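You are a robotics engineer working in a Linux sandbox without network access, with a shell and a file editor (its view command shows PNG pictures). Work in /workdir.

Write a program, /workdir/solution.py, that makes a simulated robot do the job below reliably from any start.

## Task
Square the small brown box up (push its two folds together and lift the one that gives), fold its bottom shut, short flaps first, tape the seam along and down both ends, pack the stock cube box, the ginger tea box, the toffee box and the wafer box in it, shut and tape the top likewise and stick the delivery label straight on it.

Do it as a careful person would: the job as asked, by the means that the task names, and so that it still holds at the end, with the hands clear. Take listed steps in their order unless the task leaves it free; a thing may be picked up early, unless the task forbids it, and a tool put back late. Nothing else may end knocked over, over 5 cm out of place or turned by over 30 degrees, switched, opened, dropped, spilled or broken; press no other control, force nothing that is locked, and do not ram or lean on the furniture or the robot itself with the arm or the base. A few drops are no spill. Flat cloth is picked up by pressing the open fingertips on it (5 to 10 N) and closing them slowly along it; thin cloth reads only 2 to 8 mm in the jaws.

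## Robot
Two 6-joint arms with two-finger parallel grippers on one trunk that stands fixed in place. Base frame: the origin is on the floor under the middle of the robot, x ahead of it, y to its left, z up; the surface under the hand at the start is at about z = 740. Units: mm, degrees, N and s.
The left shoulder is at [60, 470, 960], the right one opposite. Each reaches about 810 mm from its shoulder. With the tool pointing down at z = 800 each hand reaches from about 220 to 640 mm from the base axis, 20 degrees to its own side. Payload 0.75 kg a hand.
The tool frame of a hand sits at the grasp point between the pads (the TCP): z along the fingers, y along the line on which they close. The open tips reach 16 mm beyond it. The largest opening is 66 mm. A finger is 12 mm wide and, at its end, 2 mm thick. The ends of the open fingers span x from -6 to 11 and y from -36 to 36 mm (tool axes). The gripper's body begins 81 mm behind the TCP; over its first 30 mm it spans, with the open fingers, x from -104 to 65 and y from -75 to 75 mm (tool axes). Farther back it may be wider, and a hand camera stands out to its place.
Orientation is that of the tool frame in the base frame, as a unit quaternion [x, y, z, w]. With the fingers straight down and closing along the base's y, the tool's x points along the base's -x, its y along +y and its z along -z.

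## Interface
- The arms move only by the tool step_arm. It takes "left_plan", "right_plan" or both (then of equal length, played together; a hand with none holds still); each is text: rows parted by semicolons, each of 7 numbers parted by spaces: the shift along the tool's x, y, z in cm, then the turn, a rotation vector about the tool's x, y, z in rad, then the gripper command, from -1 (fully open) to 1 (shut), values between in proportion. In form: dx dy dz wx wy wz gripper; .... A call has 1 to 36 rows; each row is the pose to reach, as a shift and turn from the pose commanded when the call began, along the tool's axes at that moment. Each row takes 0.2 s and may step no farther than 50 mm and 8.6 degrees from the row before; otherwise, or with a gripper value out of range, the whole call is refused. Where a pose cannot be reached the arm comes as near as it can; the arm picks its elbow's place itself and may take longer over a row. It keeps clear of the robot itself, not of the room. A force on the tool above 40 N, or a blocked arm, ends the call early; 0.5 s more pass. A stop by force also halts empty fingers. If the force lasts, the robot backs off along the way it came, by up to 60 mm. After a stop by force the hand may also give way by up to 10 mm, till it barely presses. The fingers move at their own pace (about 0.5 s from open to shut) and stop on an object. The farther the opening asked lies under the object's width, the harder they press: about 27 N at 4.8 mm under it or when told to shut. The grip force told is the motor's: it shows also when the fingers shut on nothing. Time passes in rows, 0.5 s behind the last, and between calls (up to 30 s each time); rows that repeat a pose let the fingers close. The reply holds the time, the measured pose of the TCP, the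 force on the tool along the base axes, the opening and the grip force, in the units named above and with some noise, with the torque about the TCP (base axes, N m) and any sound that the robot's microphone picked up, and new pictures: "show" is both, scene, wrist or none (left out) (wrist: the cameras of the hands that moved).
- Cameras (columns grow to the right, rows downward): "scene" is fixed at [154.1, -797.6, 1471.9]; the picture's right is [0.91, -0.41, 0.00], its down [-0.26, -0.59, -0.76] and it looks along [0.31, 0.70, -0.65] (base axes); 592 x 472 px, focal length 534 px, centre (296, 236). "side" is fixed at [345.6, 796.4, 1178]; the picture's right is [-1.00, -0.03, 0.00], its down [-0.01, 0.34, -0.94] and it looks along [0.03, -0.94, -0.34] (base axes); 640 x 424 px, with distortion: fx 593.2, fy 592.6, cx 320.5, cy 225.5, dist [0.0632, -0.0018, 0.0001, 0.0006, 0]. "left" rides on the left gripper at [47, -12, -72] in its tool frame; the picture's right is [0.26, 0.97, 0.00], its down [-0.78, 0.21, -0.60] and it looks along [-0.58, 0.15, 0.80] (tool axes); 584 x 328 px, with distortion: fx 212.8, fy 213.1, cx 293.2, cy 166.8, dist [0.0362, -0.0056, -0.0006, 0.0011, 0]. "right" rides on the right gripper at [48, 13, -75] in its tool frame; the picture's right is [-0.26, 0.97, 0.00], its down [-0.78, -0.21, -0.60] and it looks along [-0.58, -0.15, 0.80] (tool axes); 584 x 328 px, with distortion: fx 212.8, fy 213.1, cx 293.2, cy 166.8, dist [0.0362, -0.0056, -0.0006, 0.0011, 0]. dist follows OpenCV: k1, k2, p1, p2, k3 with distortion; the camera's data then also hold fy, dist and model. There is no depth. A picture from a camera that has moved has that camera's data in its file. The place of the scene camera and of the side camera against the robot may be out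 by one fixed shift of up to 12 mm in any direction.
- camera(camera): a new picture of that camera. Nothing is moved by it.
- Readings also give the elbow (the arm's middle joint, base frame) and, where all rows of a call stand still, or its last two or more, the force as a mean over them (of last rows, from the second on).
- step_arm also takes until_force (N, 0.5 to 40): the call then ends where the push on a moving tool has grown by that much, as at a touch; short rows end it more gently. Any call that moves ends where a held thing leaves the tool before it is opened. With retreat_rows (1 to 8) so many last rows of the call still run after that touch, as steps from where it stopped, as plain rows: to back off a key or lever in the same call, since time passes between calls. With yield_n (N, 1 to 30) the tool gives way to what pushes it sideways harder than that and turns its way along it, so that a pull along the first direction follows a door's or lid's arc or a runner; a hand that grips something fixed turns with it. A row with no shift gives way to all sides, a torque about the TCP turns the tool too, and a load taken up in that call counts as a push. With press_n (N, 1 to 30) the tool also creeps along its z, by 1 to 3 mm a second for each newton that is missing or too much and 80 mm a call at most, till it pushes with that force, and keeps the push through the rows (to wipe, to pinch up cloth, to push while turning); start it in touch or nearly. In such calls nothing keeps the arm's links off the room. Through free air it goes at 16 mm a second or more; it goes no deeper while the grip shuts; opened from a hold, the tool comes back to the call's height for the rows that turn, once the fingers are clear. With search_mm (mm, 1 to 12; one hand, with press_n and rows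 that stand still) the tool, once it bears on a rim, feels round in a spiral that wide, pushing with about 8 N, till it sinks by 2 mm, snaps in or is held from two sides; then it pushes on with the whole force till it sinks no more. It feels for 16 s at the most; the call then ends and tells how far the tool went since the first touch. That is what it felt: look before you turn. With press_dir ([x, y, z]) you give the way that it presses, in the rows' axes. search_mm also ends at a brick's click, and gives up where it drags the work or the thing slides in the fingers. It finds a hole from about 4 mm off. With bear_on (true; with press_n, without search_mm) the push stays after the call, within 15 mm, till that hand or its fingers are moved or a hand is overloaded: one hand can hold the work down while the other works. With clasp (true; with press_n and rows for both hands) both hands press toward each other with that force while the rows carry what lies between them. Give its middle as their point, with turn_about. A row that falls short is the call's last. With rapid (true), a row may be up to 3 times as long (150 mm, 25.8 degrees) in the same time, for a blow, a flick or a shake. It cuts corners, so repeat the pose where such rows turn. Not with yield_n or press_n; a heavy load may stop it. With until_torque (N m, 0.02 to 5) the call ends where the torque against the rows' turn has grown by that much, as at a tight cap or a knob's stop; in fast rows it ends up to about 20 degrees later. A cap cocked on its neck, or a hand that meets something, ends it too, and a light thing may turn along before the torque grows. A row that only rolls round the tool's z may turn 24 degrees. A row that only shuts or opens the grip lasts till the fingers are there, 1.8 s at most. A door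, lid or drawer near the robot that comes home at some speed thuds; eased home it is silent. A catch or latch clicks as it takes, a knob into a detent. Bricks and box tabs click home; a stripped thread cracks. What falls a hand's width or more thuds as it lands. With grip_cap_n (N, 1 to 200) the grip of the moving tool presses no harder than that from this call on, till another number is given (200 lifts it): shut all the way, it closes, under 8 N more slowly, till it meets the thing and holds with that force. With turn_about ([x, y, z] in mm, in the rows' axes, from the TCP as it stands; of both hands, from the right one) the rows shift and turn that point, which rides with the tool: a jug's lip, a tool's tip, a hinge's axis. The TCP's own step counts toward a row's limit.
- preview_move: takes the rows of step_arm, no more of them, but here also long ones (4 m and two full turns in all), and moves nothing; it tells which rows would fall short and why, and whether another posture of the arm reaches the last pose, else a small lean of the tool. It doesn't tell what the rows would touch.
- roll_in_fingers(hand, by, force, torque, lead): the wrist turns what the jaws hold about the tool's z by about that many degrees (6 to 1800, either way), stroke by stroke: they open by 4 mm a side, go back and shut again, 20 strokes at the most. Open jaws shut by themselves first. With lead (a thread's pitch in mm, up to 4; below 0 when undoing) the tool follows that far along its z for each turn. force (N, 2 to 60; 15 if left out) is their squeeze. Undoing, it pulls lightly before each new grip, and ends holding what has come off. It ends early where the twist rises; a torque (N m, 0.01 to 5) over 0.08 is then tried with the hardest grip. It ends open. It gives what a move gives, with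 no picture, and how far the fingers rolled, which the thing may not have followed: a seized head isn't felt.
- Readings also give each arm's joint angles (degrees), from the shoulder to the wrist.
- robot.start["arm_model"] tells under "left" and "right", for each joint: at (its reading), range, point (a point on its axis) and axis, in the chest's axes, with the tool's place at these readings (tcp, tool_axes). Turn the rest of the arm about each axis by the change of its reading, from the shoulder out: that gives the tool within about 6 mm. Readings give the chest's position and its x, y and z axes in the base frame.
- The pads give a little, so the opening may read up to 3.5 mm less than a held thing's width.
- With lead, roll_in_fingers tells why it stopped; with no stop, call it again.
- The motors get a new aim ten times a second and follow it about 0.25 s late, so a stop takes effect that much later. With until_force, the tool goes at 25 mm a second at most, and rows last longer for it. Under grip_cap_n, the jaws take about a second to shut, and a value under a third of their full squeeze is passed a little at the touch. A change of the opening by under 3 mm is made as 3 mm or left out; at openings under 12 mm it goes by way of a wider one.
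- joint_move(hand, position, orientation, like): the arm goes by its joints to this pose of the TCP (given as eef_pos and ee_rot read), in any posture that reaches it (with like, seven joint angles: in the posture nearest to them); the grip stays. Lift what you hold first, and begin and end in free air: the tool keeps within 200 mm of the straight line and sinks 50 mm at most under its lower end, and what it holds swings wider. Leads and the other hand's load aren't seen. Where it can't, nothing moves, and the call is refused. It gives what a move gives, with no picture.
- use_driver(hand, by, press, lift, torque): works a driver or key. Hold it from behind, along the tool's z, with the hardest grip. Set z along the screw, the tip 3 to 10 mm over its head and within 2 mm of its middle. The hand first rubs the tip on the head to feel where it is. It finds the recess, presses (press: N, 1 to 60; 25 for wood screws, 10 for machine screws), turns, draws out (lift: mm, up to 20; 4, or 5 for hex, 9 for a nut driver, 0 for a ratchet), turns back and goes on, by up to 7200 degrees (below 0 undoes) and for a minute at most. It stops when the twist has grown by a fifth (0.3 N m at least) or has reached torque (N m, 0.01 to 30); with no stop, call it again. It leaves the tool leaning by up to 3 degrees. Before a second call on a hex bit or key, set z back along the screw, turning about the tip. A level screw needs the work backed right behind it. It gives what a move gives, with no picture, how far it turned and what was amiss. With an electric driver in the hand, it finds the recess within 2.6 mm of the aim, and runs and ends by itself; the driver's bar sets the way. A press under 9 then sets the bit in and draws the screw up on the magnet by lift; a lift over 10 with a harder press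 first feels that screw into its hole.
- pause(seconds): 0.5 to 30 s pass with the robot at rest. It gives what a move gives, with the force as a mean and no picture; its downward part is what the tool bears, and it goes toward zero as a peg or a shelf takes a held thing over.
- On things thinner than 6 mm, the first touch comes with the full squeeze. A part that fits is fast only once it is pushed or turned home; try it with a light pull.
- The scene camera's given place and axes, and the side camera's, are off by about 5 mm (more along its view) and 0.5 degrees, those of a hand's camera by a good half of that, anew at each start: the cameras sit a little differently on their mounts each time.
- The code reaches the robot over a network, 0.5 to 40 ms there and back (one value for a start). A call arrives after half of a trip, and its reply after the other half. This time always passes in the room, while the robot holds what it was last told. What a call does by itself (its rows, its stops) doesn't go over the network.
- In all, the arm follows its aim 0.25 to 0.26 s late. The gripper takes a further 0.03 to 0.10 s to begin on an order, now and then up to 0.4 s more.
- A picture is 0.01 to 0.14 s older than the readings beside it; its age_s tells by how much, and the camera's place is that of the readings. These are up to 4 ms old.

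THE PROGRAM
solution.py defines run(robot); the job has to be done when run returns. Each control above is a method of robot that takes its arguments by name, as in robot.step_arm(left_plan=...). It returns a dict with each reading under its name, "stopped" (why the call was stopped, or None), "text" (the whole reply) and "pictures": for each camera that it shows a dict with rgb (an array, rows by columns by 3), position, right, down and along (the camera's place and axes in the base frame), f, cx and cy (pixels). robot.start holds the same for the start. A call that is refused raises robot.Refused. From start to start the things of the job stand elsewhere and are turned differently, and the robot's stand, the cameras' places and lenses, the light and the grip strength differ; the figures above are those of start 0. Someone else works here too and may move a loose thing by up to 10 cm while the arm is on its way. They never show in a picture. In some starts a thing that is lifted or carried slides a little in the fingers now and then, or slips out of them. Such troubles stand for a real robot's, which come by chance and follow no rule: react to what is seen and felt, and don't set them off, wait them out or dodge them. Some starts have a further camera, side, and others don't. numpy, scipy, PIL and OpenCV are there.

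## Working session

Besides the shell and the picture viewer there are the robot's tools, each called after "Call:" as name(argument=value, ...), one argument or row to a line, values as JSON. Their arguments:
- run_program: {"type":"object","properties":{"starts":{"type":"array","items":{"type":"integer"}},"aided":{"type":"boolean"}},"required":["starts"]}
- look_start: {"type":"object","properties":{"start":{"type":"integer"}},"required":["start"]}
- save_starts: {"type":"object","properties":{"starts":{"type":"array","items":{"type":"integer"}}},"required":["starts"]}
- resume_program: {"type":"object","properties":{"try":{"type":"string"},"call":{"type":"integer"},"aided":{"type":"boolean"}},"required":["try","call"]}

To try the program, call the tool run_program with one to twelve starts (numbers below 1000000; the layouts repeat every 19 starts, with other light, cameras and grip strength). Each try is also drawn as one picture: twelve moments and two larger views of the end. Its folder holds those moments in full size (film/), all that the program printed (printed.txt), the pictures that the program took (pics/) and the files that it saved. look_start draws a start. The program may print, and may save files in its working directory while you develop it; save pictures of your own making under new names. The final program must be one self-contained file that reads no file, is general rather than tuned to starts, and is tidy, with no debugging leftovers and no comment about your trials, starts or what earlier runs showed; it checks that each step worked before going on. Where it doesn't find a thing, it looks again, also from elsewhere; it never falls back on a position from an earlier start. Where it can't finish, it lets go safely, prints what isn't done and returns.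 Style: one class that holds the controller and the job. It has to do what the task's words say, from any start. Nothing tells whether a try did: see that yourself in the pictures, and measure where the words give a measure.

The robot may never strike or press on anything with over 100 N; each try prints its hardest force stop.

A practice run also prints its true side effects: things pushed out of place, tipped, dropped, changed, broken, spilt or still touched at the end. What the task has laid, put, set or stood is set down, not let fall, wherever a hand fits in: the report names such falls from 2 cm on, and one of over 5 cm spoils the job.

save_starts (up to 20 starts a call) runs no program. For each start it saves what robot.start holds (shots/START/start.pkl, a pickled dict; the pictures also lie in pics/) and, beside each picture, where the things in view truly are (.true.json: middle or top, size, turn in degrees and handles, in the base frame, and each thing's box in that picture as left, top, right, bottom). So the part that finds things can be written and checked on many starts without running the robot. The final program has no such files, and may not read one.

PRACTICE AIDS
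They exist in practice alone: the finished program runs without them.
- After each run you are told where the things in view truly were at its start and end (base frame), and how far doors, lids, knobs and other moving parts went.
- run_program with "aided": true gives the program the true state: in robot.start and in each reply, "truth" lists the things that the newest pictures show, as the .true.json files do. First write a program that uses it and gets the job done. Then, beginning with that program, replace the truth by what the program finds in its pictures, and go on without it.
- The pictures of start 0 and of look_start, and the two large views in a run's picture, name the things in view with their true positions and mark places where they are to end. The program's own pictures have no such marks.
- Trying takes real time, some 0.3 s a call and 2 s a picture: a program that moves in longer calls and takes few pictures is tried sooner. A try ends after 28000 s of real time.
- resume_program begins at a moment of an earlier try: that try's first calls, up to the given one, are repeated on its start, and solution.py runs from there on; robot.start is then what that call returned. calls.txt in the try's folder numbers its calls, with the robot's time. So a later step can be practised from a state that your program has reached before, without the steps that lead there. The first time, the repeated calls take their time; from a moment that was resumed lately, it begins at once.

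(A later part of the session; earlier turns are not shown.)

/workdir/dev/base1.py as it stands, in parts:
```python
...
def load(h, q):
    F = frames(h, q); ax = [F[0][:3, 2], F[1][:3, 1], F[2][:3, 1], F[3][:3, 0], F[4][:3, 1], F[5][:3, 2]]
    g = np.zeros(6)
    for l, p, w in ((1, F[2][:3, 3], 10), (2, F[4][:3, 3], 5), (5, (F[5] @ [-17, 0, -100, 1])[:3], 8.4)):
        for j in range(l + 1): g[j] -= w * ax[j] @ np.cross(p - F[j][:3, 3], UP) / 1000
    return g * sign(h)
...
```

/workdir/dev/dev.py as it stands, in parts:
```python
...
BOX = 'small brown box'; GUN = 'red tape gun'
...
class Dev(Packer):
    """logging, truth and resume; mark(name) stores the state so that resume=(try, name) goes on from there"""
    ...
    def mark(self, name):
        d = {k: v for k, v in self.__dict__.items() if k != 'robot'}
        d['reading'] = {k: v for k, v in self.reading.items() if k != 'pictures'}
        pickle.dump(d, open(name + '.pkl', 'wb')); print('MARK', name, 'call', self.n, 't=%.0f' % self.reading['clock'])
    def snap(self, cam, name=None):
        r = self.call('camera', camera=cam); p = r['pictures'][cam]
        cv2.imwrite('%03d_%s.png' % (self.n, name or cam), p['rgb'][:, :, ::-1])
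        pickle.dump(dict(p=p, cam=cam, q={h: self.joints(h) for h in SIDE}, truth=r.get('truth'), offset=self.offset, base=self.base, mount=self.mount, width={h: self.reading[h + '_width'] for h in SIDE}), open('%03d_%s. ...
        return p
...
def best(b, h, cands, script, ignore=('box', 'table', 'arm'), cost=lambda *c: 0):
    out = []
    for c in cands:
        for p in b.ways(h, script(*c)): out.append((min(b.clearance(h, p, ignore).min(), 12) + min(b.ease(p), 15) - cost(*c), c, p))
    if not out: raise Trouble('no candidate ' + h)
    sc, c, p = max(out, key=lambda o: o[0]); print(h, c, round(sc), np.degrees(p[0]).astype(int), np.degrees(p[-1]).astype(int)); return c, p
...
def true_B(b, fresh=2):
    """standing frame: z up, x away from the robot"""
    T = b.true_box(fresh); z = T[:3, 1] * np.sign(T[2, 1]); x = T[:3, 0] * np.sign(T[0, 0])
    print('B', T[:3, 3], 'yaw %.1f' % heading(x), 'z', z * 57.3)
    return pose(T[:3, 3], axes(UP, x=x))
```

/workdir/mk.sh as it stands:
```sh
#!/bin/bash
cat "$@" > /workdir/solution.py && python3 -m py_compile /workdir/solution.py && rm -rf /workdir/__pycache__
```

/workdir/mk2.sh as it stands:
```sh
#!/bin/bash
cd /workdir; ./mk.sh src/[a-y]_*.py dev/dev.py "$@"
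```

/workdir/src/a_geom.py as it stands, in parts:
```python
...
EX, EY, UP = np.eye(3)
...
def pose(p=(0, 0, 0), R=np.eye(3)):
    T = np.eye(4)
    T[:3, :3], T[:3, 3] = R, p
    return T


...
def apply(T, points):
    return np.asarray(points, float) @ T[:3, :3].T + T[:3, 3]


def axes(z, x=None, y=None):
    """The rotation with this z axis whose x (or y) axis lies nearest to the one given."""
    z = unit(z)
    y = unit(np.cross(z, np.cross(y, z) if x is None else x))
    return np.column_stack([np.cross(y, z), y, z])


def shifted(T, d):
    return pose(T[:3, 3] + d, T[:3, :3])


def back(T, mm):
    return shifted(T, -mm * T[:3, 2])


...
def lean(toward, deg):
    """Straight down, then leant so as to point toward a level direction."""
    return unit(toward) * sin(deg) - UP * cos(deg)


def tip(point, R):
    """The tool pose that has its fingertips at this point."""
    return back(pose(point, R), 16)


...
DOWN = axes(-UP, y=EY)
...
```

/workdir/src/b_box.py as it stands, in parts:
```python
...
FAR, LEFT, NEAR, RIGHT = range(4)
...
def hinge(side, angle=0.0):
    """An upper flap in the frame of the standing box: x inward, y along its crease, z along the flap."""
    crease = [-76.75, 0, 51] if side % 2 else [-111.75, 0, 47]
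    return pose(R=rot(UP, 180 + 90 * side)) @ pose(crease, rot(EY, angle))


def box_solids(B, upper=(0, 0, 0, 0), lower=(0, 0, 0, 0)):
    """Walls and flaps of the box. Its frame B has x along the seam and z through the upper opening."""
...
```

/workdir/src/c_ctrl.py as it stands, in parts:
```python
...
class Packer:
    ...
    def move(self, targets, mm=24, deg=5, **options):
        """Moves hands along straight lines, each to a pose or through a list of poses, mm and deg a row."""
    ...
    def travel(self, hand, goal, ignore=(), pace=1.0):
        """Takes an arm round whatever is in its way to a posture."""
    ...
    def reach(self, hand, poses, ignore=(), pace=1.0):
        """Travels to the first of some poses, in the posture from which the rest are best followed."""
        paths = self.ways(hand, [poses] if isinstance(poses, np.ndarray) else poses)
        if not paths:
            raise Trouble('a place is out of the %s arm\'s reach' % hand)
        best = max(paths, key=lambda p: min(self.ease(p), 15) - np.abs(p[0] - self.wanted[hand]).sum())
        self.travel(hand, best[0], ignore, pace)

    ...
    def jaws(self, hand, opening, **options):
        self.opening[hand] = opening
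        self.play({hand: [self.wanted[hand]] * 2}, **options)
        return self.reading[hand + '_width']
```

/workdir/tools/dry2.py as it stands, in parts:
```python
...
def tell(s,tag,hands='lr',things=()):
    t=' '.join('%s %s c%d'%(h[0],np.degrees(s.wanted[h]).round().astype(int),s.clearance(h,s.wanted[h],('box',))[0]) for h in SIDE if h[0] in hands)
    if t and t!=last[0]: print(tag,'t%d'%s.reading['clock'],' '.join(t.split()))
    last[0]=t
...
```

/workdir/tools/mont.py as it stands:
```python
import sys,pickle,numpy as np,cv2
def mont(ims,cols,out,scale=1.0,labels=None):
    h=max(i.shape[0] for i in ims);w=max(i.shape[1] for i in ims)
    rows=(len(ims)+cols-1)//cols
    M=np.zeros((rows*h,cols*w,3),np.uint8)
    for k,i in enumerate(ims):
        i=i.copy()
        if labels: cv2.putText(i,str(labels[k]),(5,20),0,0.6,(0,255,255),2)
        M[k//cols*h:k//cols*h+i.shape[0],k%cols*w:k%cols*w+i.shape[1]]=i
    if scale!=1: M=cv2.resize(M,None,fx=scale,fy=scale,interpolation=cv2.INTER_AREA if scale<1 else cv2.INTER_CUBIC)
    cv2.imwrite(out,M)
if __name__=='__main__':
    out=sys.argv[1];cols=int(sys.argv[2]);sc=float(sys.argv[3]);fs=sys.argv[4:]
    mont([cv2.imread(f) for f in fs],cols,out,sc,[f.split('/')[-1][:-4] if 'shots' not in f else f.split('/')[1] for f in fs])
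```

Call:
resume_program(
  try="024_start14",
  call=17,
  aided=true,
)

```text
start 14: the program crashed; ended at 98 s after 34 calls; force stops 1, the hardest at 42 N; side effects: none; picture: runs/025_start14/film.png
truly, at the start (base frame, mm): small brown box middle [390.0, -75.0, 742.0], turned -90.0 degrees; stock cube box middle [315.0, 94.0, 755.0], turned -118.0 degrees; small brown box inside top [345.0, -75.0, 818.0], turned -90.0 degrees; ginger tea box middle [398.0, 232.0, 760.0], turned 8.0 degrees; toffee box middle [455.0, 147.0, 756.0], turned -86.0 degrees; wafer box middle [436.0, 321.0, 759.0], turned 7.0 degrees; delivery label middle [545.0, 180.0, 815.0], turned -90.0 degrees; label feeder middle [571.0, 180.0, 777.0], turned -90.0 degrees; small brown box left bottom flap middle [305.0, -40.0, 748.0], turned to 0.0 degrees (shut 90.0, open 0.0); small brown box front bottom flap middle [301.0, -75.0, 742.0], turned to 0.0 degrees (shut 90.0, open 0.0); small brown box left wall middle [390.0, -40.0, 748.0], turned to 2.0 degrees (shut 90.0, open 0.0); small brown box back bottom flap middle [301.0, -225.0, 751.0], turned to 0.0 degrees (shut 90.0, open 0.0); small brown box back wall middle [390.0, -225.0, 751.0], turned to 178.0 degrees (shut 90.0, open 0.0); small brown box right bottom flap middle [305.0, -260.0, 744.0], turned to -0.0 degrees (shut 90.0, open 0.0); small brown box left top flap middle [475.0, -40.0, 748.0], turned to 0.0 degrees (shut 90.0, open 0.0); small brown box front top flap middle [479.0, -75.0, 742.0], turned to 0.0 degrees (shut 90.0, open 0.0)
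truly, at the end (base frame, mm): small brown box middle [440.0, -68.0, 866.0], turned -180.0 degrees; stock cube box middle [315.0, 94.0, 755.0], turned -118.0 degrees; small brown box inside top [440.0, -144.0, 911.0], turned -180.0 degrees; ginger tea box middle [398.0, 232.0, 760.0], turned 8.0 degrees; toffee box middle [455.0, 147.0, 756.0], turned -86.0 degrees; wafer box middle [436.0, 321.0, 759.0], turned 7.0 degrees; delivery label middle [545.0, 180.0, 815.0], turned -90.0 degrees; small brown box right bottom flap middle [334.0, -147.0, 948.0], turned to 25.1 degrees (shut 90.0, open 0.0); small brown box back bottom flap middle [419.0, -221.0, 955.0], turned to -1.5 degrees (shut 90.0, open 0.0); small brown box front bottom flap middle [440.0, -68.0, 955.0], turned to 0.1 degrees (shut 90.0, open 0.0); small brown box right wall middle [318.0, -145.0, 866.0], turned to 81.5 degrees (shut 90.0, open 0.0); small brown box back wall middle [419.0, -220.0, 866.0], turned to 98.5 degrees (shut 90.0, open 0.0); label feeder middle [571.0, 180.0, 777.0], turned -90.0 degrees; small brown box left bottom flap middle [541.0, -143.0, 951.0], turned to -0.0 degrees (shut 90.0, open 0.0); small brown box right top flap middle [318.0, -144.0, 782.0], turned to -0.0 degrees (shut 90.0, open 0.0); small brown box front top flap middle [440.0, -68.0, 778.0], turned to 0.8 degrees (shut 90.0, open 0.0)
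truly, parts that move: small brown box left bottom flap turns from 90 (shut) to 0 (open) degrees: 0 at the start, 0 to 0 on the way, -0 at the end; small brown box front bottom flap turns from 90 (shut) to 0 (open) degrees: 0 at the start, 0 to 0.1 on the way, 0.1 at the end; small brown box left wall turns from 90 (shut) to 0 (open) degrees: 2 at the start, 2 to 135 on the way, 84.7 at the end; small brown box back bottom flap turns from 90 (shut) to 0 (open) degrees: 0 at the start, -9.6 to 0.3 on the way, -1.5 at the end; small brown box back wall turns from 90 (shut) to 0 (open) degrees: 178 at the start, 45 to 178 on the way, 98.5 at the end; small brown box right bottom flap turns from 90 (shut) to 0 (open) degrees: -0 at the start, -0.5 to 53.5 on the way, 25.1 at the end; small brown box left top flap turns from 90 (shut) to 0 (open) degrees: 0 at the start, 0 to 0 on the way, -0 at the end; small brown box front top flap turns from 90 (shut) to 0 (open) degrees: 0 at the start, 0 to 7.3 on the way, 0.8 at the end
-1 0 -4] w2.6 | lw 77 | small [ 339 -140 782] y-90 t18 []
26 carry t=59 | R [ 332 -172 1040] e[-1 1 -6] F[ 0 1 -4] w2.6 | lw 78 | small [351 -88 880] y-125 t46 []
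28 carry t=63 | R [ 379 -227 1019] e[-2 0 -3] F[-3 -3 -3] w2.6 | bbf -2 lw 79 | small [407 -80 913] y-180 t88 []
30 carry t=65 | R [ 381 -227 965] e[0 0 3] F[-2 0 13] w2.6 | lw 79 | small [411 -78 866] y180 t90 []
33 stood t=68 | R [ 360 -226 1035] e[-1 0 -5] F[ 1 0 -2] w50.2 | lw 79
MARK stood call 33 t=68
B [ 394.3 -153.5  866.1] yaw -4.6 z [ 0.6 -0.  57.3]
right (1,) 19 [ 56   5  90   0  81 152] [ 35  42  65  37 115 134]
37 pinched t=81 | R [ 282 -145 972] e[-1 0 -2] F[0 0 6] w2.6 | bw 99 rw 81
39 bent t=84 | R [ 334 -148 950] e[-1 1 9] F[-5 -3 12] w2.6 | bbf -7 lw 82 rbf 54 | small [401 -68 868] y-177 t90 []
43 before t=90 | R [ 308 -147 989] e[ 1 0 -1] F[0 1 1] w0.0 | bbf -2 lw 85 rbf 25 | small [401 -73 866] y-179 t90 []
44 press t=92 | R [ 313 -146 958] e[-2 1 1] F[-1 0 6] w0.0 | bbf -2 bw 98 ftf 1 rbf 29 rw 82 | small [420 -75 866] y-179 t90 []
45 press t=93 | R [ 316 -147 930] e[-1 0 1] F[-1 0 9] w0.0 | bbf -2 bw 98 ftf 1 rbf 25 rw 82 | small [438 -76 866] y-179 t90 []
46 press t=94 | R [ 316 -141 929] e[ 1 6 15] F[-2 0 30] w0.0 | bbf -2 btf -5 bw 98 ftf 6 rbf 25 rw 82 | small [437 -70 866] y-179 t90 []
  > 47 stopped in row 2 (right hand): the force on the tool passed its limit at 42 N (the readings are from after the stop); the commanded pose is now the measured one
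47 press t=95 | R [ 315 -136 929] e[0 0 0] F[1 0 6] w0.0 | bbf -2 btf -2 bw 98 ftf 7 rbf 25 rw 82 | small [439 -64 868] y-179 t90 []
51 off t=98 | R [ 313 -147 1045] e[1 0 6] F[ 0 0 -2] w50.2 | bbf -2 bw 98 ftf 1 rbf 25 rw 82 | small [440 -68 866] y-180 t90 []
MARK short2 call 51 t=98
B [ 430.3 -145.5  866.5] yaw -3.0 z [-0.4  0.6 57.3]
Traceback (most recent call last):
  File "solution.py", line 547, in run
    c, p = best(b, 'right', [(1,), (-1,)], lambda *c: [P(0, 90, *c), P(0, 45, *c), P(30, 45, *c), P(58, 45, *c)])
           ~~~~^^^^^^^^^^^^^^^^^^^^^^^^^^^^^^^^^^^^^^^^^^^^^^^^^^^^^^^^^^^^^^^^^^^^^^^^^^^^^^^^^^^^^^^^^^^^^^^^^^
  File "solution.py", line 518, in best
    if not out: raise Trouble('no candidate ' + h)
                ^^^^^^^^^^^^^^^^^^^^^^^^^^^^^^^^^^
<run_path>.Trouble: no candidate right
```

```bash
cd /workdir
python3 - <<'E'
s=open('src/a_geom.py').read()
s=s.replace('''def tip(point, R):
    """The tool pose that has its fingertips at this point."""
    return back(pose(point, R), 16)''','''def tip(point, R, y=0):
    """The tool pose that has the end of its fingers, or of the one that stands at y, at this point."""
    return pose(point, R) @ pose([-2.5, -y, -16])''')
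open('src/a_geom.py','w').write(s)
E
cat > exp/e16.py <<'E'
def run(robot):
    b = Dev(robot, 14, resume=('025_start14', 'stood')); live = hasattr(robot, 'camera')
    B = true_B(b); up = [0, 0, 0, 0]
    for f in (FAR, NEAR):
        b.solids['box'] = box_solids(B, up)
        # a: flap angle, r: place on it, t: tool's lean, w: opening
        def P(a, r, t, w, lam, side, end, sink=0):
            p = apply(hinge(f, a), [-1.75, 0, r])
            return shifted(B @ tip(p, hinge(f, t)[:3, :3] @ axes(lean(EY, lam), y=side * EX), -side * w / 2), -UP * sink)
        def script(lam, side, end):
            c = (side, end)
            return [P(0, 90, 0, 3.5, lam, *c), P(0, 50, 0, 3.5, lam, *c)] + [P(a, 50, a, 3.5, lam, *c, 4) for a in (15, 30, 45, 60)] + \
                [P(60, 50, 55, 15, lam, *c, 3), P(61, 50, 45, 30, lam, *c, 2), P(62, 50, 35, 50, lam, *c), P(70, 48, end, 50, 0, *c), P(90, 44, end, 50, 0, *c), P(112, 42, end, 50, 0, *c), P(135, 41, end, 50, 0, *c)]
        c, p = best(b, 'right', itertools.product((-25, -12, 0, 12, 25), (1, -1), (0, 10)), script, cost=lambda lam, s, e: abs(lam) / 20 + e / 20)
        S = script(*c); b.opening['right'] = 50
        b.travel('right', p[0]); b.move({'right': S[1]}, mm=12); b.jaws('right', 0); b.tell('pinched', 'r')
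        b.move({'right': S[2:6]}); b.snap('scene'); b.tell('bent', 'r', [BOX])
        for w, T in zip((15, 30, 50), S[6:9]):
            b.opening['right'] = w; b.move({'right': T})
        b.tell('open', 'r', [BOX])
        for T in S[9:]:
            b.move({'right': T}, mm=8); b.tell('press', 'r', [BOX])
        b.snap('scene'); b.move({'right': [S[-3], shifted(S[-3], 100 * UP)]}); b.snap('scene'); b.tell('off', 'r', [BOX]); up[f] = 75
        b.mark('short%d' % f)
        B = true_B(b) if live else B
E
./mk2.sh exp/e16.py && python3 tools/dry2.py 14 2>&1 | head -28
```

```text
B [ 394.3 -153.5  866.1] yaw -4.6 z [ 0.6 -0.  57.3]
right (-12, 1, 0) 26 [ 31  31  52   9  87 -51] [ 39  31  75   0  71 -44]
pinched t74 r [ 31 31 60 10 79 -53] c223
bent t77 r [ 53 13 119 -95 36 41] c174
open t80 r [ 48 10 109 -36 31 -14] c167
press t82 r [ 40 27 74 0 78 -43] c191
press t83 r [ 40 27 75 0 75 -43] c174
press t84 r [ 40 29 76 0 73 -44] c158
press t85 r [ 39 31 75 0 72 -44] c145
off t87 r [ 40 26 59 0 93 -43] c240
right (12, 1, 0) 26 [ 52  -1 101   6  68 147] [ 49  16  98   0  62 145]
pinched t96 r [ 53 0 107 7 61 146] c163
bent t99 r [ 31 38 75 44 107 132] c176
open t102 r [ 34 27 82 30 89 129] c167
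press t104 r [ 48 15 92 0 71 144] c175
press t105 r [ 48 16 93 0 68 144] c166
press t106 r [ 49 17 96 0 65 145] c155
press t107 r [ 50 17 98 0 63 146] c140
off t109 r [ 48 12 79 0 86 144] c232
cpu 0.3
```

Call:
resume_program(
  try="025_start14",
  call=33,
  aided=true,
)

```text
start 14: the program ran to its end; ended at 112 s after 30 calls; force stops 0; side effects: none; picture: runs/026_start14/film.png
truly, at the start (base frame, mm): small brown box middle [390.0, -75.0, 742.0], turned -90.0 degrees; stock cube box middle [315.0, 94.0, 755.0], turned -118.0 degrees; small brown box inside top [345.0, -75.0, 818.0], turned -90.0 degrees; ginger tea box middle [398.0, 232.0, 760.0], turned 8.0 degrees; toffee box middle [455.0, 147.0, 756.0], turned -86.0 degrees; wafer box middle [436.0, 321.0, 759.0], turned 7.0 degrees; delivery label middle [545.0, 180.0, 815.0], turned -90.0 degrees; label feeder middle [571.0, 180.0, 777.0], turned -90.0 degrees; small brown box left bottom flap middle [305.0, -40.0, 748.0], turned to 0.0 degrees (shut 90.0, open 0.0); small brown box front bottom flap middle [301.0, -75.0, 742.0], turned to 0.0 degrees (shut 90.0, open 0.0); small brown box left wall middle [390.0, -40.0, 748.0], turned to 2.0 degrees (shut 90.0, open 0.0); small brown box back bottom flap middle [301.0, -225.0, 751.0], turned to 0.0 degrees (shut 90.0, open 0.0); small brown box back wall middle [390.0, -225.0, 751.0], turned to 178.0 degrees (shut 90.0, open 0.0); small brown box right bottom flap middle [305.0, -260.0, 744.0], turned to -0.0 degrees (shut 90.0, open 0.0); small brown box left top flap middle [475.0, -40.0, 748.0], turned to 0.0 degrees (shut 90.0, open 0.0); small brown box front top flap middle [479.0, -75.0, 742.0], turned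 to 0.0 degrees (shut 90.0, open 0.0)
truly, at the end (base frame, mm): small brown box middle [364.0, -70.0, 866.0], turned -179.0 degrees; stock cube box middle [315.0, 94.0, 755.0], turned -118.0 degrees; small brown box inside top [366.0, -147.0, 911.0], turned -179.0 degrees; ginger tea box middle [398.0, 232.0, 760.0], turned 8.0 degrees; wafer box middle [436.0, 321.0, 759.0], turned 7.0 degrees; delivery label middle [545.0, 180.0, 815.0], turned -90.0 degrees; small brown box back bottom flap middle [361.0, -225.0, 955.0], turned to -1.5 degrees (shut 90.0, open 0.0); small brown box right bottom flap middle [287.0, -150.0, 925.0], turned to 71.7 degrees (shut 90.0, open 0.0); small brown box front bottom flap middle [364.0, -69.0, 955.0], turned to -1.5 degrees (shut 90.0, open 0.0); small brown box left bottom flap middle [451.0, -144.0, 944.0], turned to 36.8 degrees (shut 90.0, open 0.0); small brown box right wall middle [251.0, -150.0, 866.0], turned to 87.4 degrees (shut 90.0, open 0.0); small brown box back wall middle [361.0, -224.0, 866.0], turned to 92.6 degrees (shut 90.0, open 0.0); small brown box left wall middle [474.0, -144.0, 866.0], turned to 87.4 degrees (shut 90.0, open 0.0); label feeder middle [571.0, 180.0, 777.0], turned -90.0 degrees; small brown box right top flap middle [251.0, -150.0, 782.0], turned to -0.0 degrees (shut 90.0, open 0.0); small brown box back top flap middle [361.0, -223.0, 778.0], turned to 1.4 degrees (shut 90.0, open 0.0)
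truly, parts that move: small brown box left bottom flap turns from 90 (shut) to 0 (open) degrees: 0 at the start, 0 to 85.5 on the way, 36.8 at the end; small brown box front bottom flap turns from 90 (shut) to 0 (open) degrees: 0 at the start, -7.4 to 0.1 on the way, -1.5 at the end; small brown box left wall turns from 90 (shut) to 0 (open) degrees: 2 at the start, 2 to 87.4 on the way, 87.4 at the end; small brown box back bottom flap turns from 90 (shut) to 0 (open) degrees: 0 at the start, -9.6 to 0.3 on the way, -1.5 at the end; small brown box back wall turns from 90 (shut) to 0 (open) degrees: 178 at the start, 92.6 to 178 on the way, 92.6 at the end; small brown box right bottom flap turns from 90 (shut) to 0 (open) degrees: -0 at the start, -0.4 to 137.5 on the way, 71.7 at the end; small brown box left top flap turns from 90 (shut) to 0 (open) degrees: 0 at the start, 0 to 0 on the way, -0 at the end; small brown box front top flap turns from 90 (shut) to 0 (open) degrees: 0 at the start, 0 to 2.2 on the way, 1.4 at the end
B [ 394.3 -153.5  866.1] yaw -4.6 z [ 0.6 -0.  57.3]
right (-12, 1, 0) 26 [ 31  31  52   9  87 -51] [ 39  31  75   0  71 -44]
36 pinched t=75 | R [ 506 -164 974] e[ 0 -1 -5] F[2 1 0] w2.6 | lw 81
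38 bent t=78 | R [ 449 -158 949] e[0 1 7] F[ 1 1 13] w3.2 | bbf -2 fbf -7 ftf 2 lbf 55 lw 82 | small [394 -82 868] y-177 t90 []
41 open t=81 | R [ 436 -158 943] e[ 3 -1 6] F[3 0 2] w50.9 | bbf -2 fbf -3 ftf 2 lbf 42 lw 83 | small [385 -83 866] y-177 t90 []
42 press t=84 | R [ 441 -154 954] e[4 0 7] F[-2 -3 7] w50.6 | bbf -2 fbf -3 ftf 2 lbf 45 lw 84 | small [381 -83 866] y-177 t90 []
43 press t=85 | R [ 442 -153 947] e[ 5 2 16] F[ 3 0 16] w50.2 | bbf -2 fbf -4 ftf 2 lbf 54 lw 84 | small [381 -82 866] y-177 t90 []
44 press t=86 | R [ 447 -153 940] e[ 5 2 25] F[-1 0 21] w49.9 | bbf -2 fbf -4 ftf 2 lbf 61 lw 85 | small [381 -80 867] y-178 t90 []
45 press t=87 | R [ 461 -154 931] e[10 2 29] F[-3 -5 21] w51.8 | bbf -2 fbf -2 ftf 2 lbf 85 lw 87 | small [395 -76 877] y180 t90 []
48 off t=89 | R [ 437 -154 1026] e[ 0 1 -5] F[-4 -4 -3] w50.2 | bbf -2 fbf -2 ftf 1 lbf 42 lw 86 | small [372 -77 866] y180 t90 []
MARK short0 call 48 t=89
B [ 366.4 -153.7  866.1] yaw -1.8 z [-0.3 -0.3 57.3]
right (12, 1, 0) 26 [ 55  -5 105   6  68 147] [ 52  13 103   0  60 145]
51 pinched t=99 | R [ 254 -155 977] e[ 0 1 -1] F[0 0 7] w2.6 | bbf -2 bw 95 fbf -2 ftf 1 lbf 42 rw 85
53 bent t=102 | R [ 312 -155 955] e[ 1 3 14] F[-6 -3 18] w2.6 | bbf -1 fbf -2 lbf 42 lw 86 rbf 54 | small [372 -70 869] y-178 t90 []
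56 open t=104 | R [ 325 -155 940] e[-2 3 3] F[3 3 5] w50.9 | bbf -2 btf 1 fbf -2 lbf 37 lw 85 rbf 48 | small [382 -70 866] y-179 t90 []
57 press t=106 | R [ 322 -152 954] e[-2 3 7] F[1 3 8] w50.6 | bbf -2 btf 1 fbf -2 lbf 37 lw 85 rbf 54 | small [382 -70 866] y-179 t90 []
58 press t=108 | R [ 322 -153 934] e[-1 2 3] F[2 1 7] w50.2 | bbf -2 btf 2 fbf -2 lbf 37 lw 87 rbf 87 | small [379 -74 868] y179 t90 []
59 press t=109 | R [ 319 -153 920] e[0 2 5] F[3 1 7] w50.2 | bbf -2 btf 2 fbf -2 lbf 37 lw 87 rbf 114 | small [378 -73 869] y179 t90 []
60 press t=110 | R [ 311 -153 904] e[1 1 3] F[1 1 6] w50.2 | bbf -2 btf 2 fbf -2 lbf 37 lw 87 rbf 138 | small [373 -73 873] y180 t90 []
63 off t=112 | R [ 325 -155 1026] e[ 1 0 -5] F[ 0 0 -2] w50.2 | bbf -2 btf 1 fbf -2 lbf 37 lw 87 rbf 72 | small [364 -70 866] y-179 t90 []
MARK short2 call 63 t=112
B [ 362.3 -147.2  866.1] yaw 0.7 z [ 0.2  0.2 57.3]
```

```bash
cd /workdir && cat > tools/crop.py <<'E'
# crop.py cols half scale files...: crops round the projected point (default the work place) using the .pk camera
import sys,pickle,numpy as np,cv2,os
sys.path.insert(0,'/workdir/tools')
from mont import mont
cols,half,sc=int(sys.argv[1]),int(sys.argv[2]),float(sys.argv[3]);P=np.array(eval(os.environ.get('P','385,-150,900')));ims=[]
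for f in sys.argv[4:]:
    p=pickle.load(open(f[:-4]+'.pk','rb'))['p'];d=P-p['position'];z=d@p['along'];u=int(p['cx']+p['f']*(d@p['right'])/z);v=int(p['cy']+p['f']*(d@p['down'])/z)
    im=np.pad(p['rgb'][:,:,::-1],((400,400),(400,400),(0,0)))[400+v-half:400+v+half,400+u-half:400+u+half]
    ims.append(cv2.resize((255*(im/255.)**.75).astype(np.uint8),None,fx=sc,fy=sc,interpolation=cv2.INTER_CUBIC))
mont(ims,cols,'/workdir/view/a.png',labels=[os.path.basename(f)[:-4] for f in sys.argv[4:]])
E
python3 tools/crop.py 3 110 1.7 runs/026_start14/0*_scene.png
```

```text
(no output)
```

View /workdir/view/a.png

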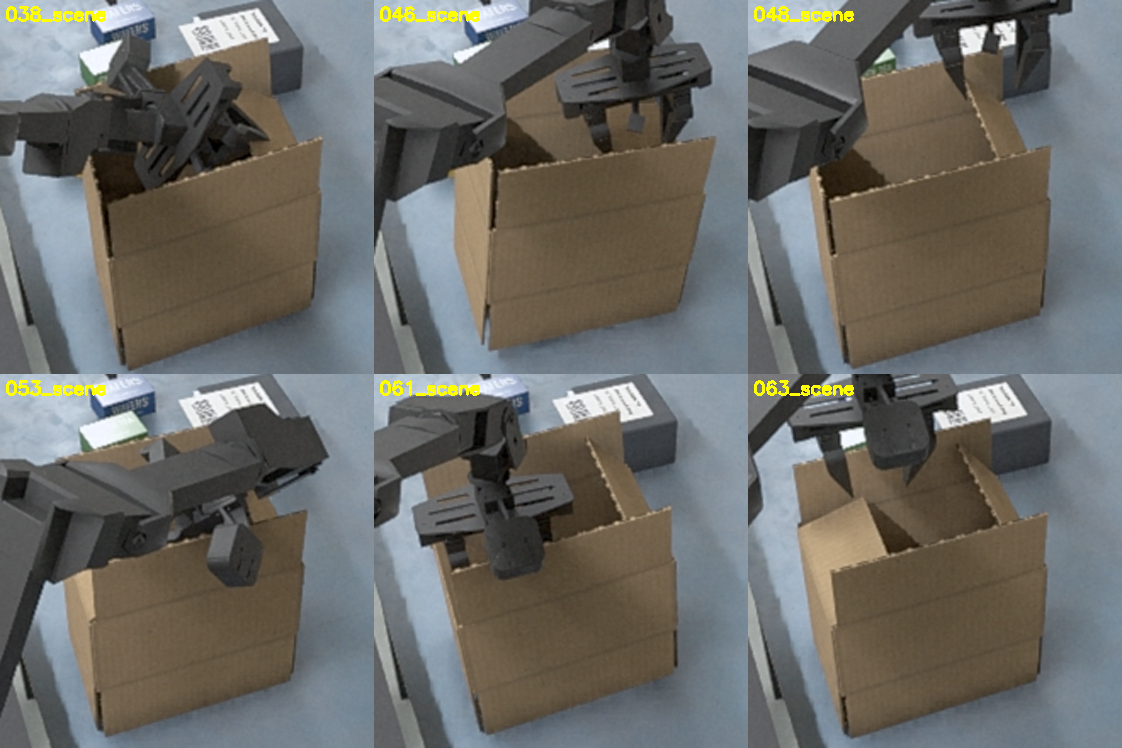

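```bash
cd /workdir
cat > exp/e17.py <<'E'
def run(robot):
    b = Dev(robot, 14, resume=('025_start14', 'stood')); live = hasattr(robot, 'camera')
    B = true_B(b); up = [0, 0, 0, 0]; B = pose(B[:3, 3])
    b.solids['box'] = box_solids(B, up)
    b.reach('right', pose([300, -330, 1060], DOWN))
    H = lambda a, s, lam, side: B @ hinge(LEFT, a) @ tip([0, s, 42], axes(lean(EY, lam), y=side * EX))
    A = lambda *c: shifted(H(-22, *c), [0, -10, 0])
    c, p = best(b, 'left', itertools.product((-20, 10, 40), (40, 50, 60), (1, -1)), lambda *c: [back(A(*c), 80), A(*c), H(-22, *c)], ('arm',), lambda s, lam, side: abs(s - 20) / 20)
    b.opening['left'] = 66; b.travel('left', p[0]); b.move({'left': A(*c)}, mm=12); b.opening['left'] = 0; b.move({'left': H(-22, *c)}, mm=4); b.jaws('left', 0); b.snap('scene'); b.tell('held', 'l', [BOX]); b.mark('held')
    up[LEFT] = -22
    for f in (NEAR, FAR):
        b.solids['box'] = box_solids(B, up); b.opening['right'] = 0
        def script(s, side, t0):
            s = s if f == FAR else -s
            P = lambda a, r, t, off=0: B @ tip(apply(hinge(f, a), [-4 - off, s, r]), hinge(f, t)[:3, :3] @ axes(-UP, y=side * EX))
            return [P(0, 100, t0, 25), P(0, 55, t0, 25), P(10, 55, t0), P(35, 55, t0 * .7), P(60, 54, t0 * .3), P(90, 50, 0), P(115, 44, 5), P(140, 38, 15), P(158, 34, 22)]
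        c, p = best(b, 'right', itertools.product((0, 15, 30), (1, -1), (-15, -25, -35)), script, ('box',), lambda s, side, t: s / 20 + abs(t + 30) / 10)
        S = script(*c); b.travel('right', p[0]); b.move({'right': S[1:5]}, mm=10); b.tell('60', 'lr', [BOX])
        for T in S[5:]:
            b.move({'right': T}, mm=8); b.tell('press', 'lr', [BOX])
        b.snap('scene'); b.move({'right': [S[-2], S[5], shifted(S[5], 110 * UP)]}); b.snap('scene'); b.tell('off', 'r', [BOX]); up[f] = 75
        b.mark('short%d' % f)
E
./mk2.sh exp/e17.py && python3 tools/dry2.py 14 2>&1 | head -28
```

```text
B [ 394.3 -153.5  866.1] yaw -4.6 z [ 0.6 -0.  57.3]
left (10, 40, 1) 6 [ 71  25  71 142 -56  94] [ 66  34  68 141 -49  93]
held t89 l [ 66 34 68 142 -50 93] c150
right (30, 1, -15) 19 [ 65  -9 107 -14  73 159] [ 42  19  98  14  77 128]
60 t96 l [ 66 34 68 142 -50 93] c15 r [ 49 5 103 -4 67 142] c15
press t97 l [ 66 34 68 142 -50 93] c24 r [ 47 9 103 0 66 139] c24
press t99 l [ 66 34 68 142 -50 93] c35 r [ 46 12 103 4 66 136] c35
press t100 l [ 66 34 68 142 -50 93] c48 r [ 43 16 100 10 72 131] c48
press t101 l [ 66 34 68 142 -50 93] c50 r [ 42 19 99 15 77 129] c50
off t103 r [ 47 5 87 0 86 139] c42
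ERR no candidate right [22, 544, 518] c, p = best(b, 'right', itertools.product((0, 15, 30), (1, -1), (-15, -25, -35)), script, ('box',), lambda s, side, t: s / 20 + abs(t + 30) / 10)
cpu 0.2
```

```bash
cd /workdir && python3 - <<'E'
s=open('exp/e17.py').read()
s=s.replace("back(A(*c), 80)","shifted(back(A(*c), 45), [0, 12, 30])").replace("b.opening['right'] = 0","b.opening['right'] = 44").replace("axes(-UP, y=side * EX))\n","axes(lean(EY if f == NEAR else -EY, lam), y=side * EX), -side * 22)\n").replace("[-4 - off","[-2 - off").replace("def script(s, side, t0)","def script(s, side, t0, lam)")
s=s.replace("(-15, -25, -35)), script, ('box',), lambda s, side, t: s / 20 + abs(t + 30) / 10)","(10, 0, -10), (0, 10, 20)), script, ('box',), lambda s, side, t, lam: s / 20 + abs(t + 10) / 10 + lam / 10)").replace("t0, 25)","t0, 18)")
s=s.replace("P = lambda a, r, t, off=0: B @ tip(","lam0 = lam\n            P = lambda a, r, t, off=0: B @ tip(").replace("else -EY, lam), y","else -EY, lam * max(0, 1 - a / 90)), y")
open('exp/e17.py','w').write(s)
E
./mk2.sh exp/e17.py && python3 tools/dry2.py 14 2>&1 | head -28
```

```text
B [ 394.3 -153.5  866.1] yaw -4.6 z [ 0.6 -0.  57.3]
left (10, 40, 1) 6 [ 68  26  69 144 -56  90] [ 66  34  68 141 -49  93]
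held t89 l [ 66 34 68 142 -50 93] c150
right (30, 1, -10, 0) 26 [ 57  -4 101  -8  75 150] [ 40  22  95  14  77 127]
60 t96 l [ 66 34 68 142 -50 93] c24 r [ 46 9 99 -2 69 139] c24
press t97 l [ 66 34 68 142 -50 93] c37 r [ 45 12 99 0 67 136] c37
press t98 l [ 66 34 68 142 -50 93] c46 r [ 44 15 99 4 67 134] c46
press t99 l [ 66 34 68 142 -50 93] c49 r [ 42 19 97 10 73 130] c49
press t100 l [ 66 34 68 142 -50 93] c51 r [ 40 22 96 14 77 127] c51
off t103 r [ 45 8 83 0 86 136] c45
right (0, -1, 10, 0) 25 [ 38  31  51  -6  87 129] [ 44  24  91 -20  47 147]
60 t108 l [ 66 34 68 142 -50 93] c33 r [ 41 25 75 -2 76 133] c33
press t109 l [ 66 34 68 142 -50 93] c42 r [ 40 27 77 0 75 132] c42
press t110 l [ 66 34 68 142 -50 93] c50 r [ 41 27 81 -4 66 134] c50
press t111 l [ 66 34 68 142 -50 93] c46 r [ 43 25 88 -12 54 141] c46
press t112 l [ 66 34 68 142 -50 93] c35 r [ 44 25 92 -20 47 147] c35
off t115 r [ 40 25 58 0 95 132] c55
cpu 0.6
```

```bash
cd /workdir && sed -i 's/^    if not out: raise Trouble(.no candidate . + h)/    if os.environ.get("V"): print([(o[1], round(o[0])) for o in out])\n&/' dev/dev.py && ./mk2.sh exp/e17.py && V=1 python3 tools/dry2.py 14 2>&1 | head -3
```

```text
B [ 394.3 -153.5  866.1] yaw -4.6 z [ 0.6 -0.  57.3]
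[((-20, 40, 1), 5), ((-20, 40, 1), 5), ((-20, 40, -1), 6), ((-20, 40, -1), 6), ((-20, 50, 1), 2), ((-20, 50, 1), 2), ((-20, 50, -1), 3), ((-20, 50, -1), 3), ((-20, 60, 1), -3), ((-20, 60, 1), -3), ((-20, 60, -1), -1), ((-20, 60, -1), -1), ((10, 40, 1), 6), ((10, 40, 1), 6), ((10, 40, -1), 5), ((10, 40, -1), 5), ((10, 50, 1), 3), ((10, 50, 1), 3), ((10, 50, -1), -1), ((10, 50, -1), -1), ((10, 60, 1), -1), ((10, 60, 1), -1), ((10, 60, -1), -1), ((10, 60, -1), -1), ((40, 40, 1), 6), ((40, 40, 1), 6), ((40, 40, -1), 5), ((40, 40, -1), 5), ((40, 50, 1), -1), ((40, 50, 1), -1), ((40, 50, -1), -2), ((40, 50, -1), -2), ((40, 60, 1), -6), ((40, 60, 1), -6), ((40, 60, -1), -1), ((40, 60, -1), -1)]
left (10, 40, 1) 6 [ 68  26  69 144 -56  90] [ 66  34  68 141 -49  93]
```

```bash
cd /workdir && sed -i "s/^    H = lambda a, s, lam, side/    b.opening['left'] = 66\n&/" exp/e17.py && ./mk2.sh exp/e17.py && python3 tools/dry2.py 14 2>&1 | sed -n '2p;4,5p;11,12p;$p'
```

```text
left (10, 50, 1) 16 [ 72  27  72 -51  55 -75] [ 69  35  70 -54  49 -71]
right (30, 1, -10, 0) 26 [ 57  -4 101  -8  75 150] [ 40  22  95  14  77 127]
60 t89 l [ 69 36 71 -54 50 -72] c25 r [ 46 9 99 -2 69 139] c25
right (0, -1, 10, 0) 25 [ 38  31  51  -6  87 129] [ 44  24  91 -20  47 147]
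60 t101 l [ 69 36 71 -54 50 -72] c36 r [ 41 25 75 -2 76 133] c36
cpu 0.5
```

Call:
resume_program(
  try="025_start14",
  call=33,
  aided=true,
)

```text
start 14: the program ran to its end; ended at 110 s after 24 calls; force stops 0; side effects: order carton left bottom is still touched; order carton front bottom is still touched; picture: runs/027_start14/film.png
truly, at the start (base frame, mm): small brown box middle [390.0, -75.0, 742.0], turned -90.0 degrees; stock cube box middle [315.0, 94.0, 755.0], turned -118.0 degrees; small brown box inside top [345.0, -75.0, 818.0], turned -90.0 degrees; ginger tea box middle [398.0, 232.0, 760.0], turned 8.0 degrees; toffee box middle [455.0, 147.0, 756.0], turned -86.0 degrees; wafer box middle [436.0, 321.0, 759.0], turned 7.0 degrees; delivery label middle [545.0, 180.0, 815.0], turned -90.0 degrees; label feeder middle [571.0, 180.0, 777.0], turned -90.0 degrees; small brown box left bottom flap middle [305.0, -40.0, 748.0], turned to 0.0 degrees (shut 90.0, open 0.0); small brown box front bottom flap middle [301.0, -75.0, 742.0], turned to 0.0 degrees (shut 90.0, open 0.0); small brown box left wall middle [390.0, -40.0, 748.0], turned to 2.0 degrees (shut 90.0, open 0.0); small brown box back bottom flap middle [301.0, -225.0, 751.0], turned to 0.0 degrees (shut 90.0, open 0.0); small brown box back wall middle [390.0, -225.0, 751.0], turned to 178.0 degrees (shut 90.0, open 0.0); small brown box right bottom flap middle [305.0, -260.0, 744.0], turned to -0.0 degrees (shut 90.0, open 0.0); small brown box left top flap middle [475.0, -40.0, 748.0], turned to 0.0 degrees (shut 90.0, open 0.0); small brown box front top flap middle [479.0, -75.0, 742.0], turned to 0.0 degrees (shut 90.0, open 0.0)
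truly, at the end (base frame, mm): small brown box middle [415.0, -94.0, 886.0], turned -180.0 degrees; stock cube box middle [315.0, 94.0, 755.0], turned -118.0 degrees; small brown box inside top [411.0, -154.0, 951.0], turned -180.0 degrees; ginger tea box middle [398.0, 232.0, 760.0], turned 8.0 degrees; small brown box front bottom flap middle [409.0, -64.0, 969.0], turned to -6.1 degrees (shut 90.0, open 0.0); small brown box left bottom flap middle [476.0, -130.0, 990.0], turned to 2.3 degrees (shut 90.0, open 0.0); small brown box back bottom flap middle [323.0, -192.0, 1002.0], turned to -2.6 degrees (shut 90.0, open 0.0); small brown box left wall middle [483.0, -156.0, 909.0], turned to 55.6 degrees (shut 90.0, open 0.0); small brown box right bottom flap middle [254.0, -129.0, 974.0], turned to -1.3 degrees (shut 90.0, open 0.0); small brown box back wall middle [329.0, -216.0, 917.0], turned to 124.4 degrees (shut 90.0, open 0.0); small brown box right wall middle [261.0, -155.0, 894.0], turned to 55.6 degrees (shut 90.0, open 0.0); small brown box front top flap middle [421.0, -124.0, 802.0], turned to 6.1 degrees (shut 90.0, open 0.0); small brown box left top flap middle [489.0, -181.0, 828.0], turned to -1.2 degrees (shut 90.0, open 0.0); small brown box right top flap middle [267.0, -180.0, 813.0], turned to 1.1 degrees (shut 90.0, open 0.0); small brown box back top flap middle [335.0, -242.0, 832.0], turned to -0.2 degrees (shut 90.0, open 0.0); label feeder middle [571.0, 180.0, 777.0], turned -90.0 degrees
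truly, parts that move: small brown box left bottom flap turns from 90 (shut) to 0 (open) degrees: 0 at the start, -0.5 to 9.9 on the way, 2.3 at the end; small brown box front bottom flap turns from 90 (shut) to 0 (open) degrees: 0 at the start, -16.9 to 0.1 on the way, -6.1 at the end; small brown box left wall turns from 90 (shut) to 0 (open) degrees: 2 at the start, 2 to 78.7 on the way, 55.6 at the end; small brown box back bottom flap turns from 90 (shut) to 0 (open) degrees: 0 at the start, -4.4 to 9.5 on the way, -2.6 at the end; small brown box back wall turns from 90 (shut) to 0 (open) degrees: 178 at the start, 101.3 to 178 on the way, 124.4 at the end; small brown box right bottom flap turns from 90 (shut) to 0 (open) degrees: -0 at the start, -6 to -0 on the way, -1.3 at the end; small brown box left top flap turns from 90 (shut) to 0 (open) degrees: 0 at the start, -10 to 0 on the way, -1.2 at the end; small brown box front top flap turns from 90 (shut) to 0 (open) degrees: 0 at the start, 0 to 18.6 on the way, 6.1 at the end
2 -7 0] w2.2 | fbf -3 lw 76 | small [408 -92 863] y180 t73 []
MARK held call 39 t=83
right (30, 1, -10, 0) 26 [ 57  -4 101  -8  75 150] [ 40  22  95  14  77 127]
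41 60 t=90 | L [395 -55 956] e[ 5 3 -8] F[ 4 -5 0] w2.6 | R [ 347 -186 958] e[-2 0 -1] F[-5 -6 2] w44.5 | bbf 2 fbf -4 ftf 1 lw 44 | small [415 -86 863] y-180 t75 []
42 press t=91 | L [397 -53 955] e[ 7 5 -9] F[ 4 -7 0] w2.6 | R [ 349 -184 944] e[-5 2 13] F[-11 -8 22] w45.4 | bbf 6 fbf -9 ftf 13 lw 43 rbf -2 | small [417 -78 860] y-179 t80 []
43 press t=93 | L [395 -55 956] e[ 5 3 -8] F[ 5 -9 1] w2.6 | R [ 344 -180 934] e[-3 6 24] F[-9 -7 28] w45.4 | bbf 9 btf -2 fbf -14 ftf 17 lw 38 rbf -5 rtf 5 | small [416 -76 861] y-177 t85 []
44 press t=94 | L [393 -57 957] e[ 3 1 -7] F[ 5 -10 0] w2.9 | R [ 340 -177 927] e[ 6 9 32] F[-1 -3 32] w44.5 | bbf 10 btf -4 fbf -16 ftf 19 lw 33 rbf -6 rtf 7 | small [415 -75 862] y-175 t87 []
45 press t=95 | L [392 -57 958] e[ 2 1 -6] F[ 3 -7 1] w2.9 | R [ 333 -178 913] e[10 8 24] F[ 3 -1 26] w44.2 | bbf 6 btf -1 fbf -16 ftf 17 lw 32 rbf -3 rtf 1 | small [413 -76 862] y-176 t87 []
48 off t=98 | R [ 352 -184 1036] e[-2 2 -5] F[ 0 0 -2] w44.2 | btf -1 fbf -4 ftf 5 ltf -1 lw 54 rbf -1 | small [413 -91 867] y-180 t73 []
MARK short2 call 48 t=98
right (0, -1, 10, 0) 25 [ 38  31  51  -6  87 129] [ 44  24  91 -20  47 147]
50 60 t=103 | L [389 -59 959] e[-2 -1 -4] F[ 1 -6 0] w2.6 | R [ 439 -156 955] e[ 2 0 -1] F[2 1 3] w44.8 | bbf -3 btf -1 fbf -11 ftf 6 lbf 2 ltf -1 lw 50 rbf -1 | small [410 -85 865] y-180 t81 []
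51 press t=104 | L [389 -59 959] e[-2 -1 -4] F[ 0 -5 0] w2.6 | R [ 437 -158 934] e[ 2 -2 2] F[1 0 5] w44.5 | bbf -4 btf -1 fbf -12 ftf 7 lbf 2 ltf -2 lw 47 rbf -1 | small [409 -83 864] y-180 t83 []
52 press t=105 | L [391 -58 960] e[ 0 0 -4] F[ 2 -5 0] w2.6 | R [ 443 -156 922] e[ 1 0 12] F[ 1 1 11] w44.2 | bbf -2 btf -1 fbf -15 ftf 12 lbf 6 ltf -6 lw 47 rbf -1 | small [411 -78 864] y-179 t86 []
53 press t=106 | L [393 -56 960] e[ 2 2 -4] F[ 2 -4 0] w2.6 | R [ 458 -153 923] e[ 3 3 28] F[-4 -2 19] w44.2 | bbf -2 btf -1 fbf -17 ftf 15 lbf 8 ltf -8 lw 47 rbf -1 | small [413 -74 864] y-178 t89 []
54 press t=107 | L [395 -55 960] e[ 4 3 -4] F[ 4 -3 1] w2.9 | R [ 468 -148 928] e[ 3 8 39] F[-6 -3 29] w44.5 | bbf -2 btf -2 fbf -16 ftf 18 lbf 10 ltf -10 lw 47 rbf -1 | small [414 -72 864] y-177 t89 []
57 off t=110 | R [ 437 -158 1034] e[ 3 -2 -7] F[-2 -3 -3] w44.2 | bbf -3 fbf -6 ftf 6 lbf 2 ltf -1 lw 56 rbf -1 rtf 1 | small [415 -94 886] y-180 t73 []
MARK short0 call 57 t=110
```

```bash
cd /workdir && python3 - <<'E'
s=open('exp/e17.py').read()
s=s.replace("shifted(H(-22, *c), [0, -10, 0])","H(0, *c)").replace("H(-22, *c)","H(0, *c)").replace("[0, 12, 30]","[0, 10, 25]").replace("up[LEFT] = -22","b.move({'left': shifted(H(0, *c), -4 * UP)})").replace("B = pose(B[:3, 3])","B = pose(B[:3, 3] + [5, 0, 0])")
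s=s.replace("hinge(f, a), [","pose([-7 if f == NEAR else 0, 0, 0]) @ hinge(f, a), [").replace("b.tell('press', 'lr'","b.tell('press', 'r'")
open('exp/e17.py','w').write(s)
E
./mk2.sh exp/e17.py && python3 tools/dry2.py 14 2>&1 | sed -n '2p;4,5p;11,12p;$p'
```

```text
left (-20, 50, 1) 17 [  77   43   43  -47   81 -100] [ 74  49  42 -47  76 -98]
right (30, 1, -10, 10) 15 [ 53 -10 108  -2  66 145] [ 40  22  95  14  77 127]
60 t91 l [ 74 50 43 -48 76 -98] c11 r [ 45 7 101 0 65 137] c11
right (0, 1, 10, 0) 25 [ 38  33  47  -6  88 -50] [ 44  25  89 -20  47 -33]
60 t107 l [ 74 50 43 -48 76 -98] c40 r [ 41 26 73 -2 77 -47] c40
cpu 0.5
```

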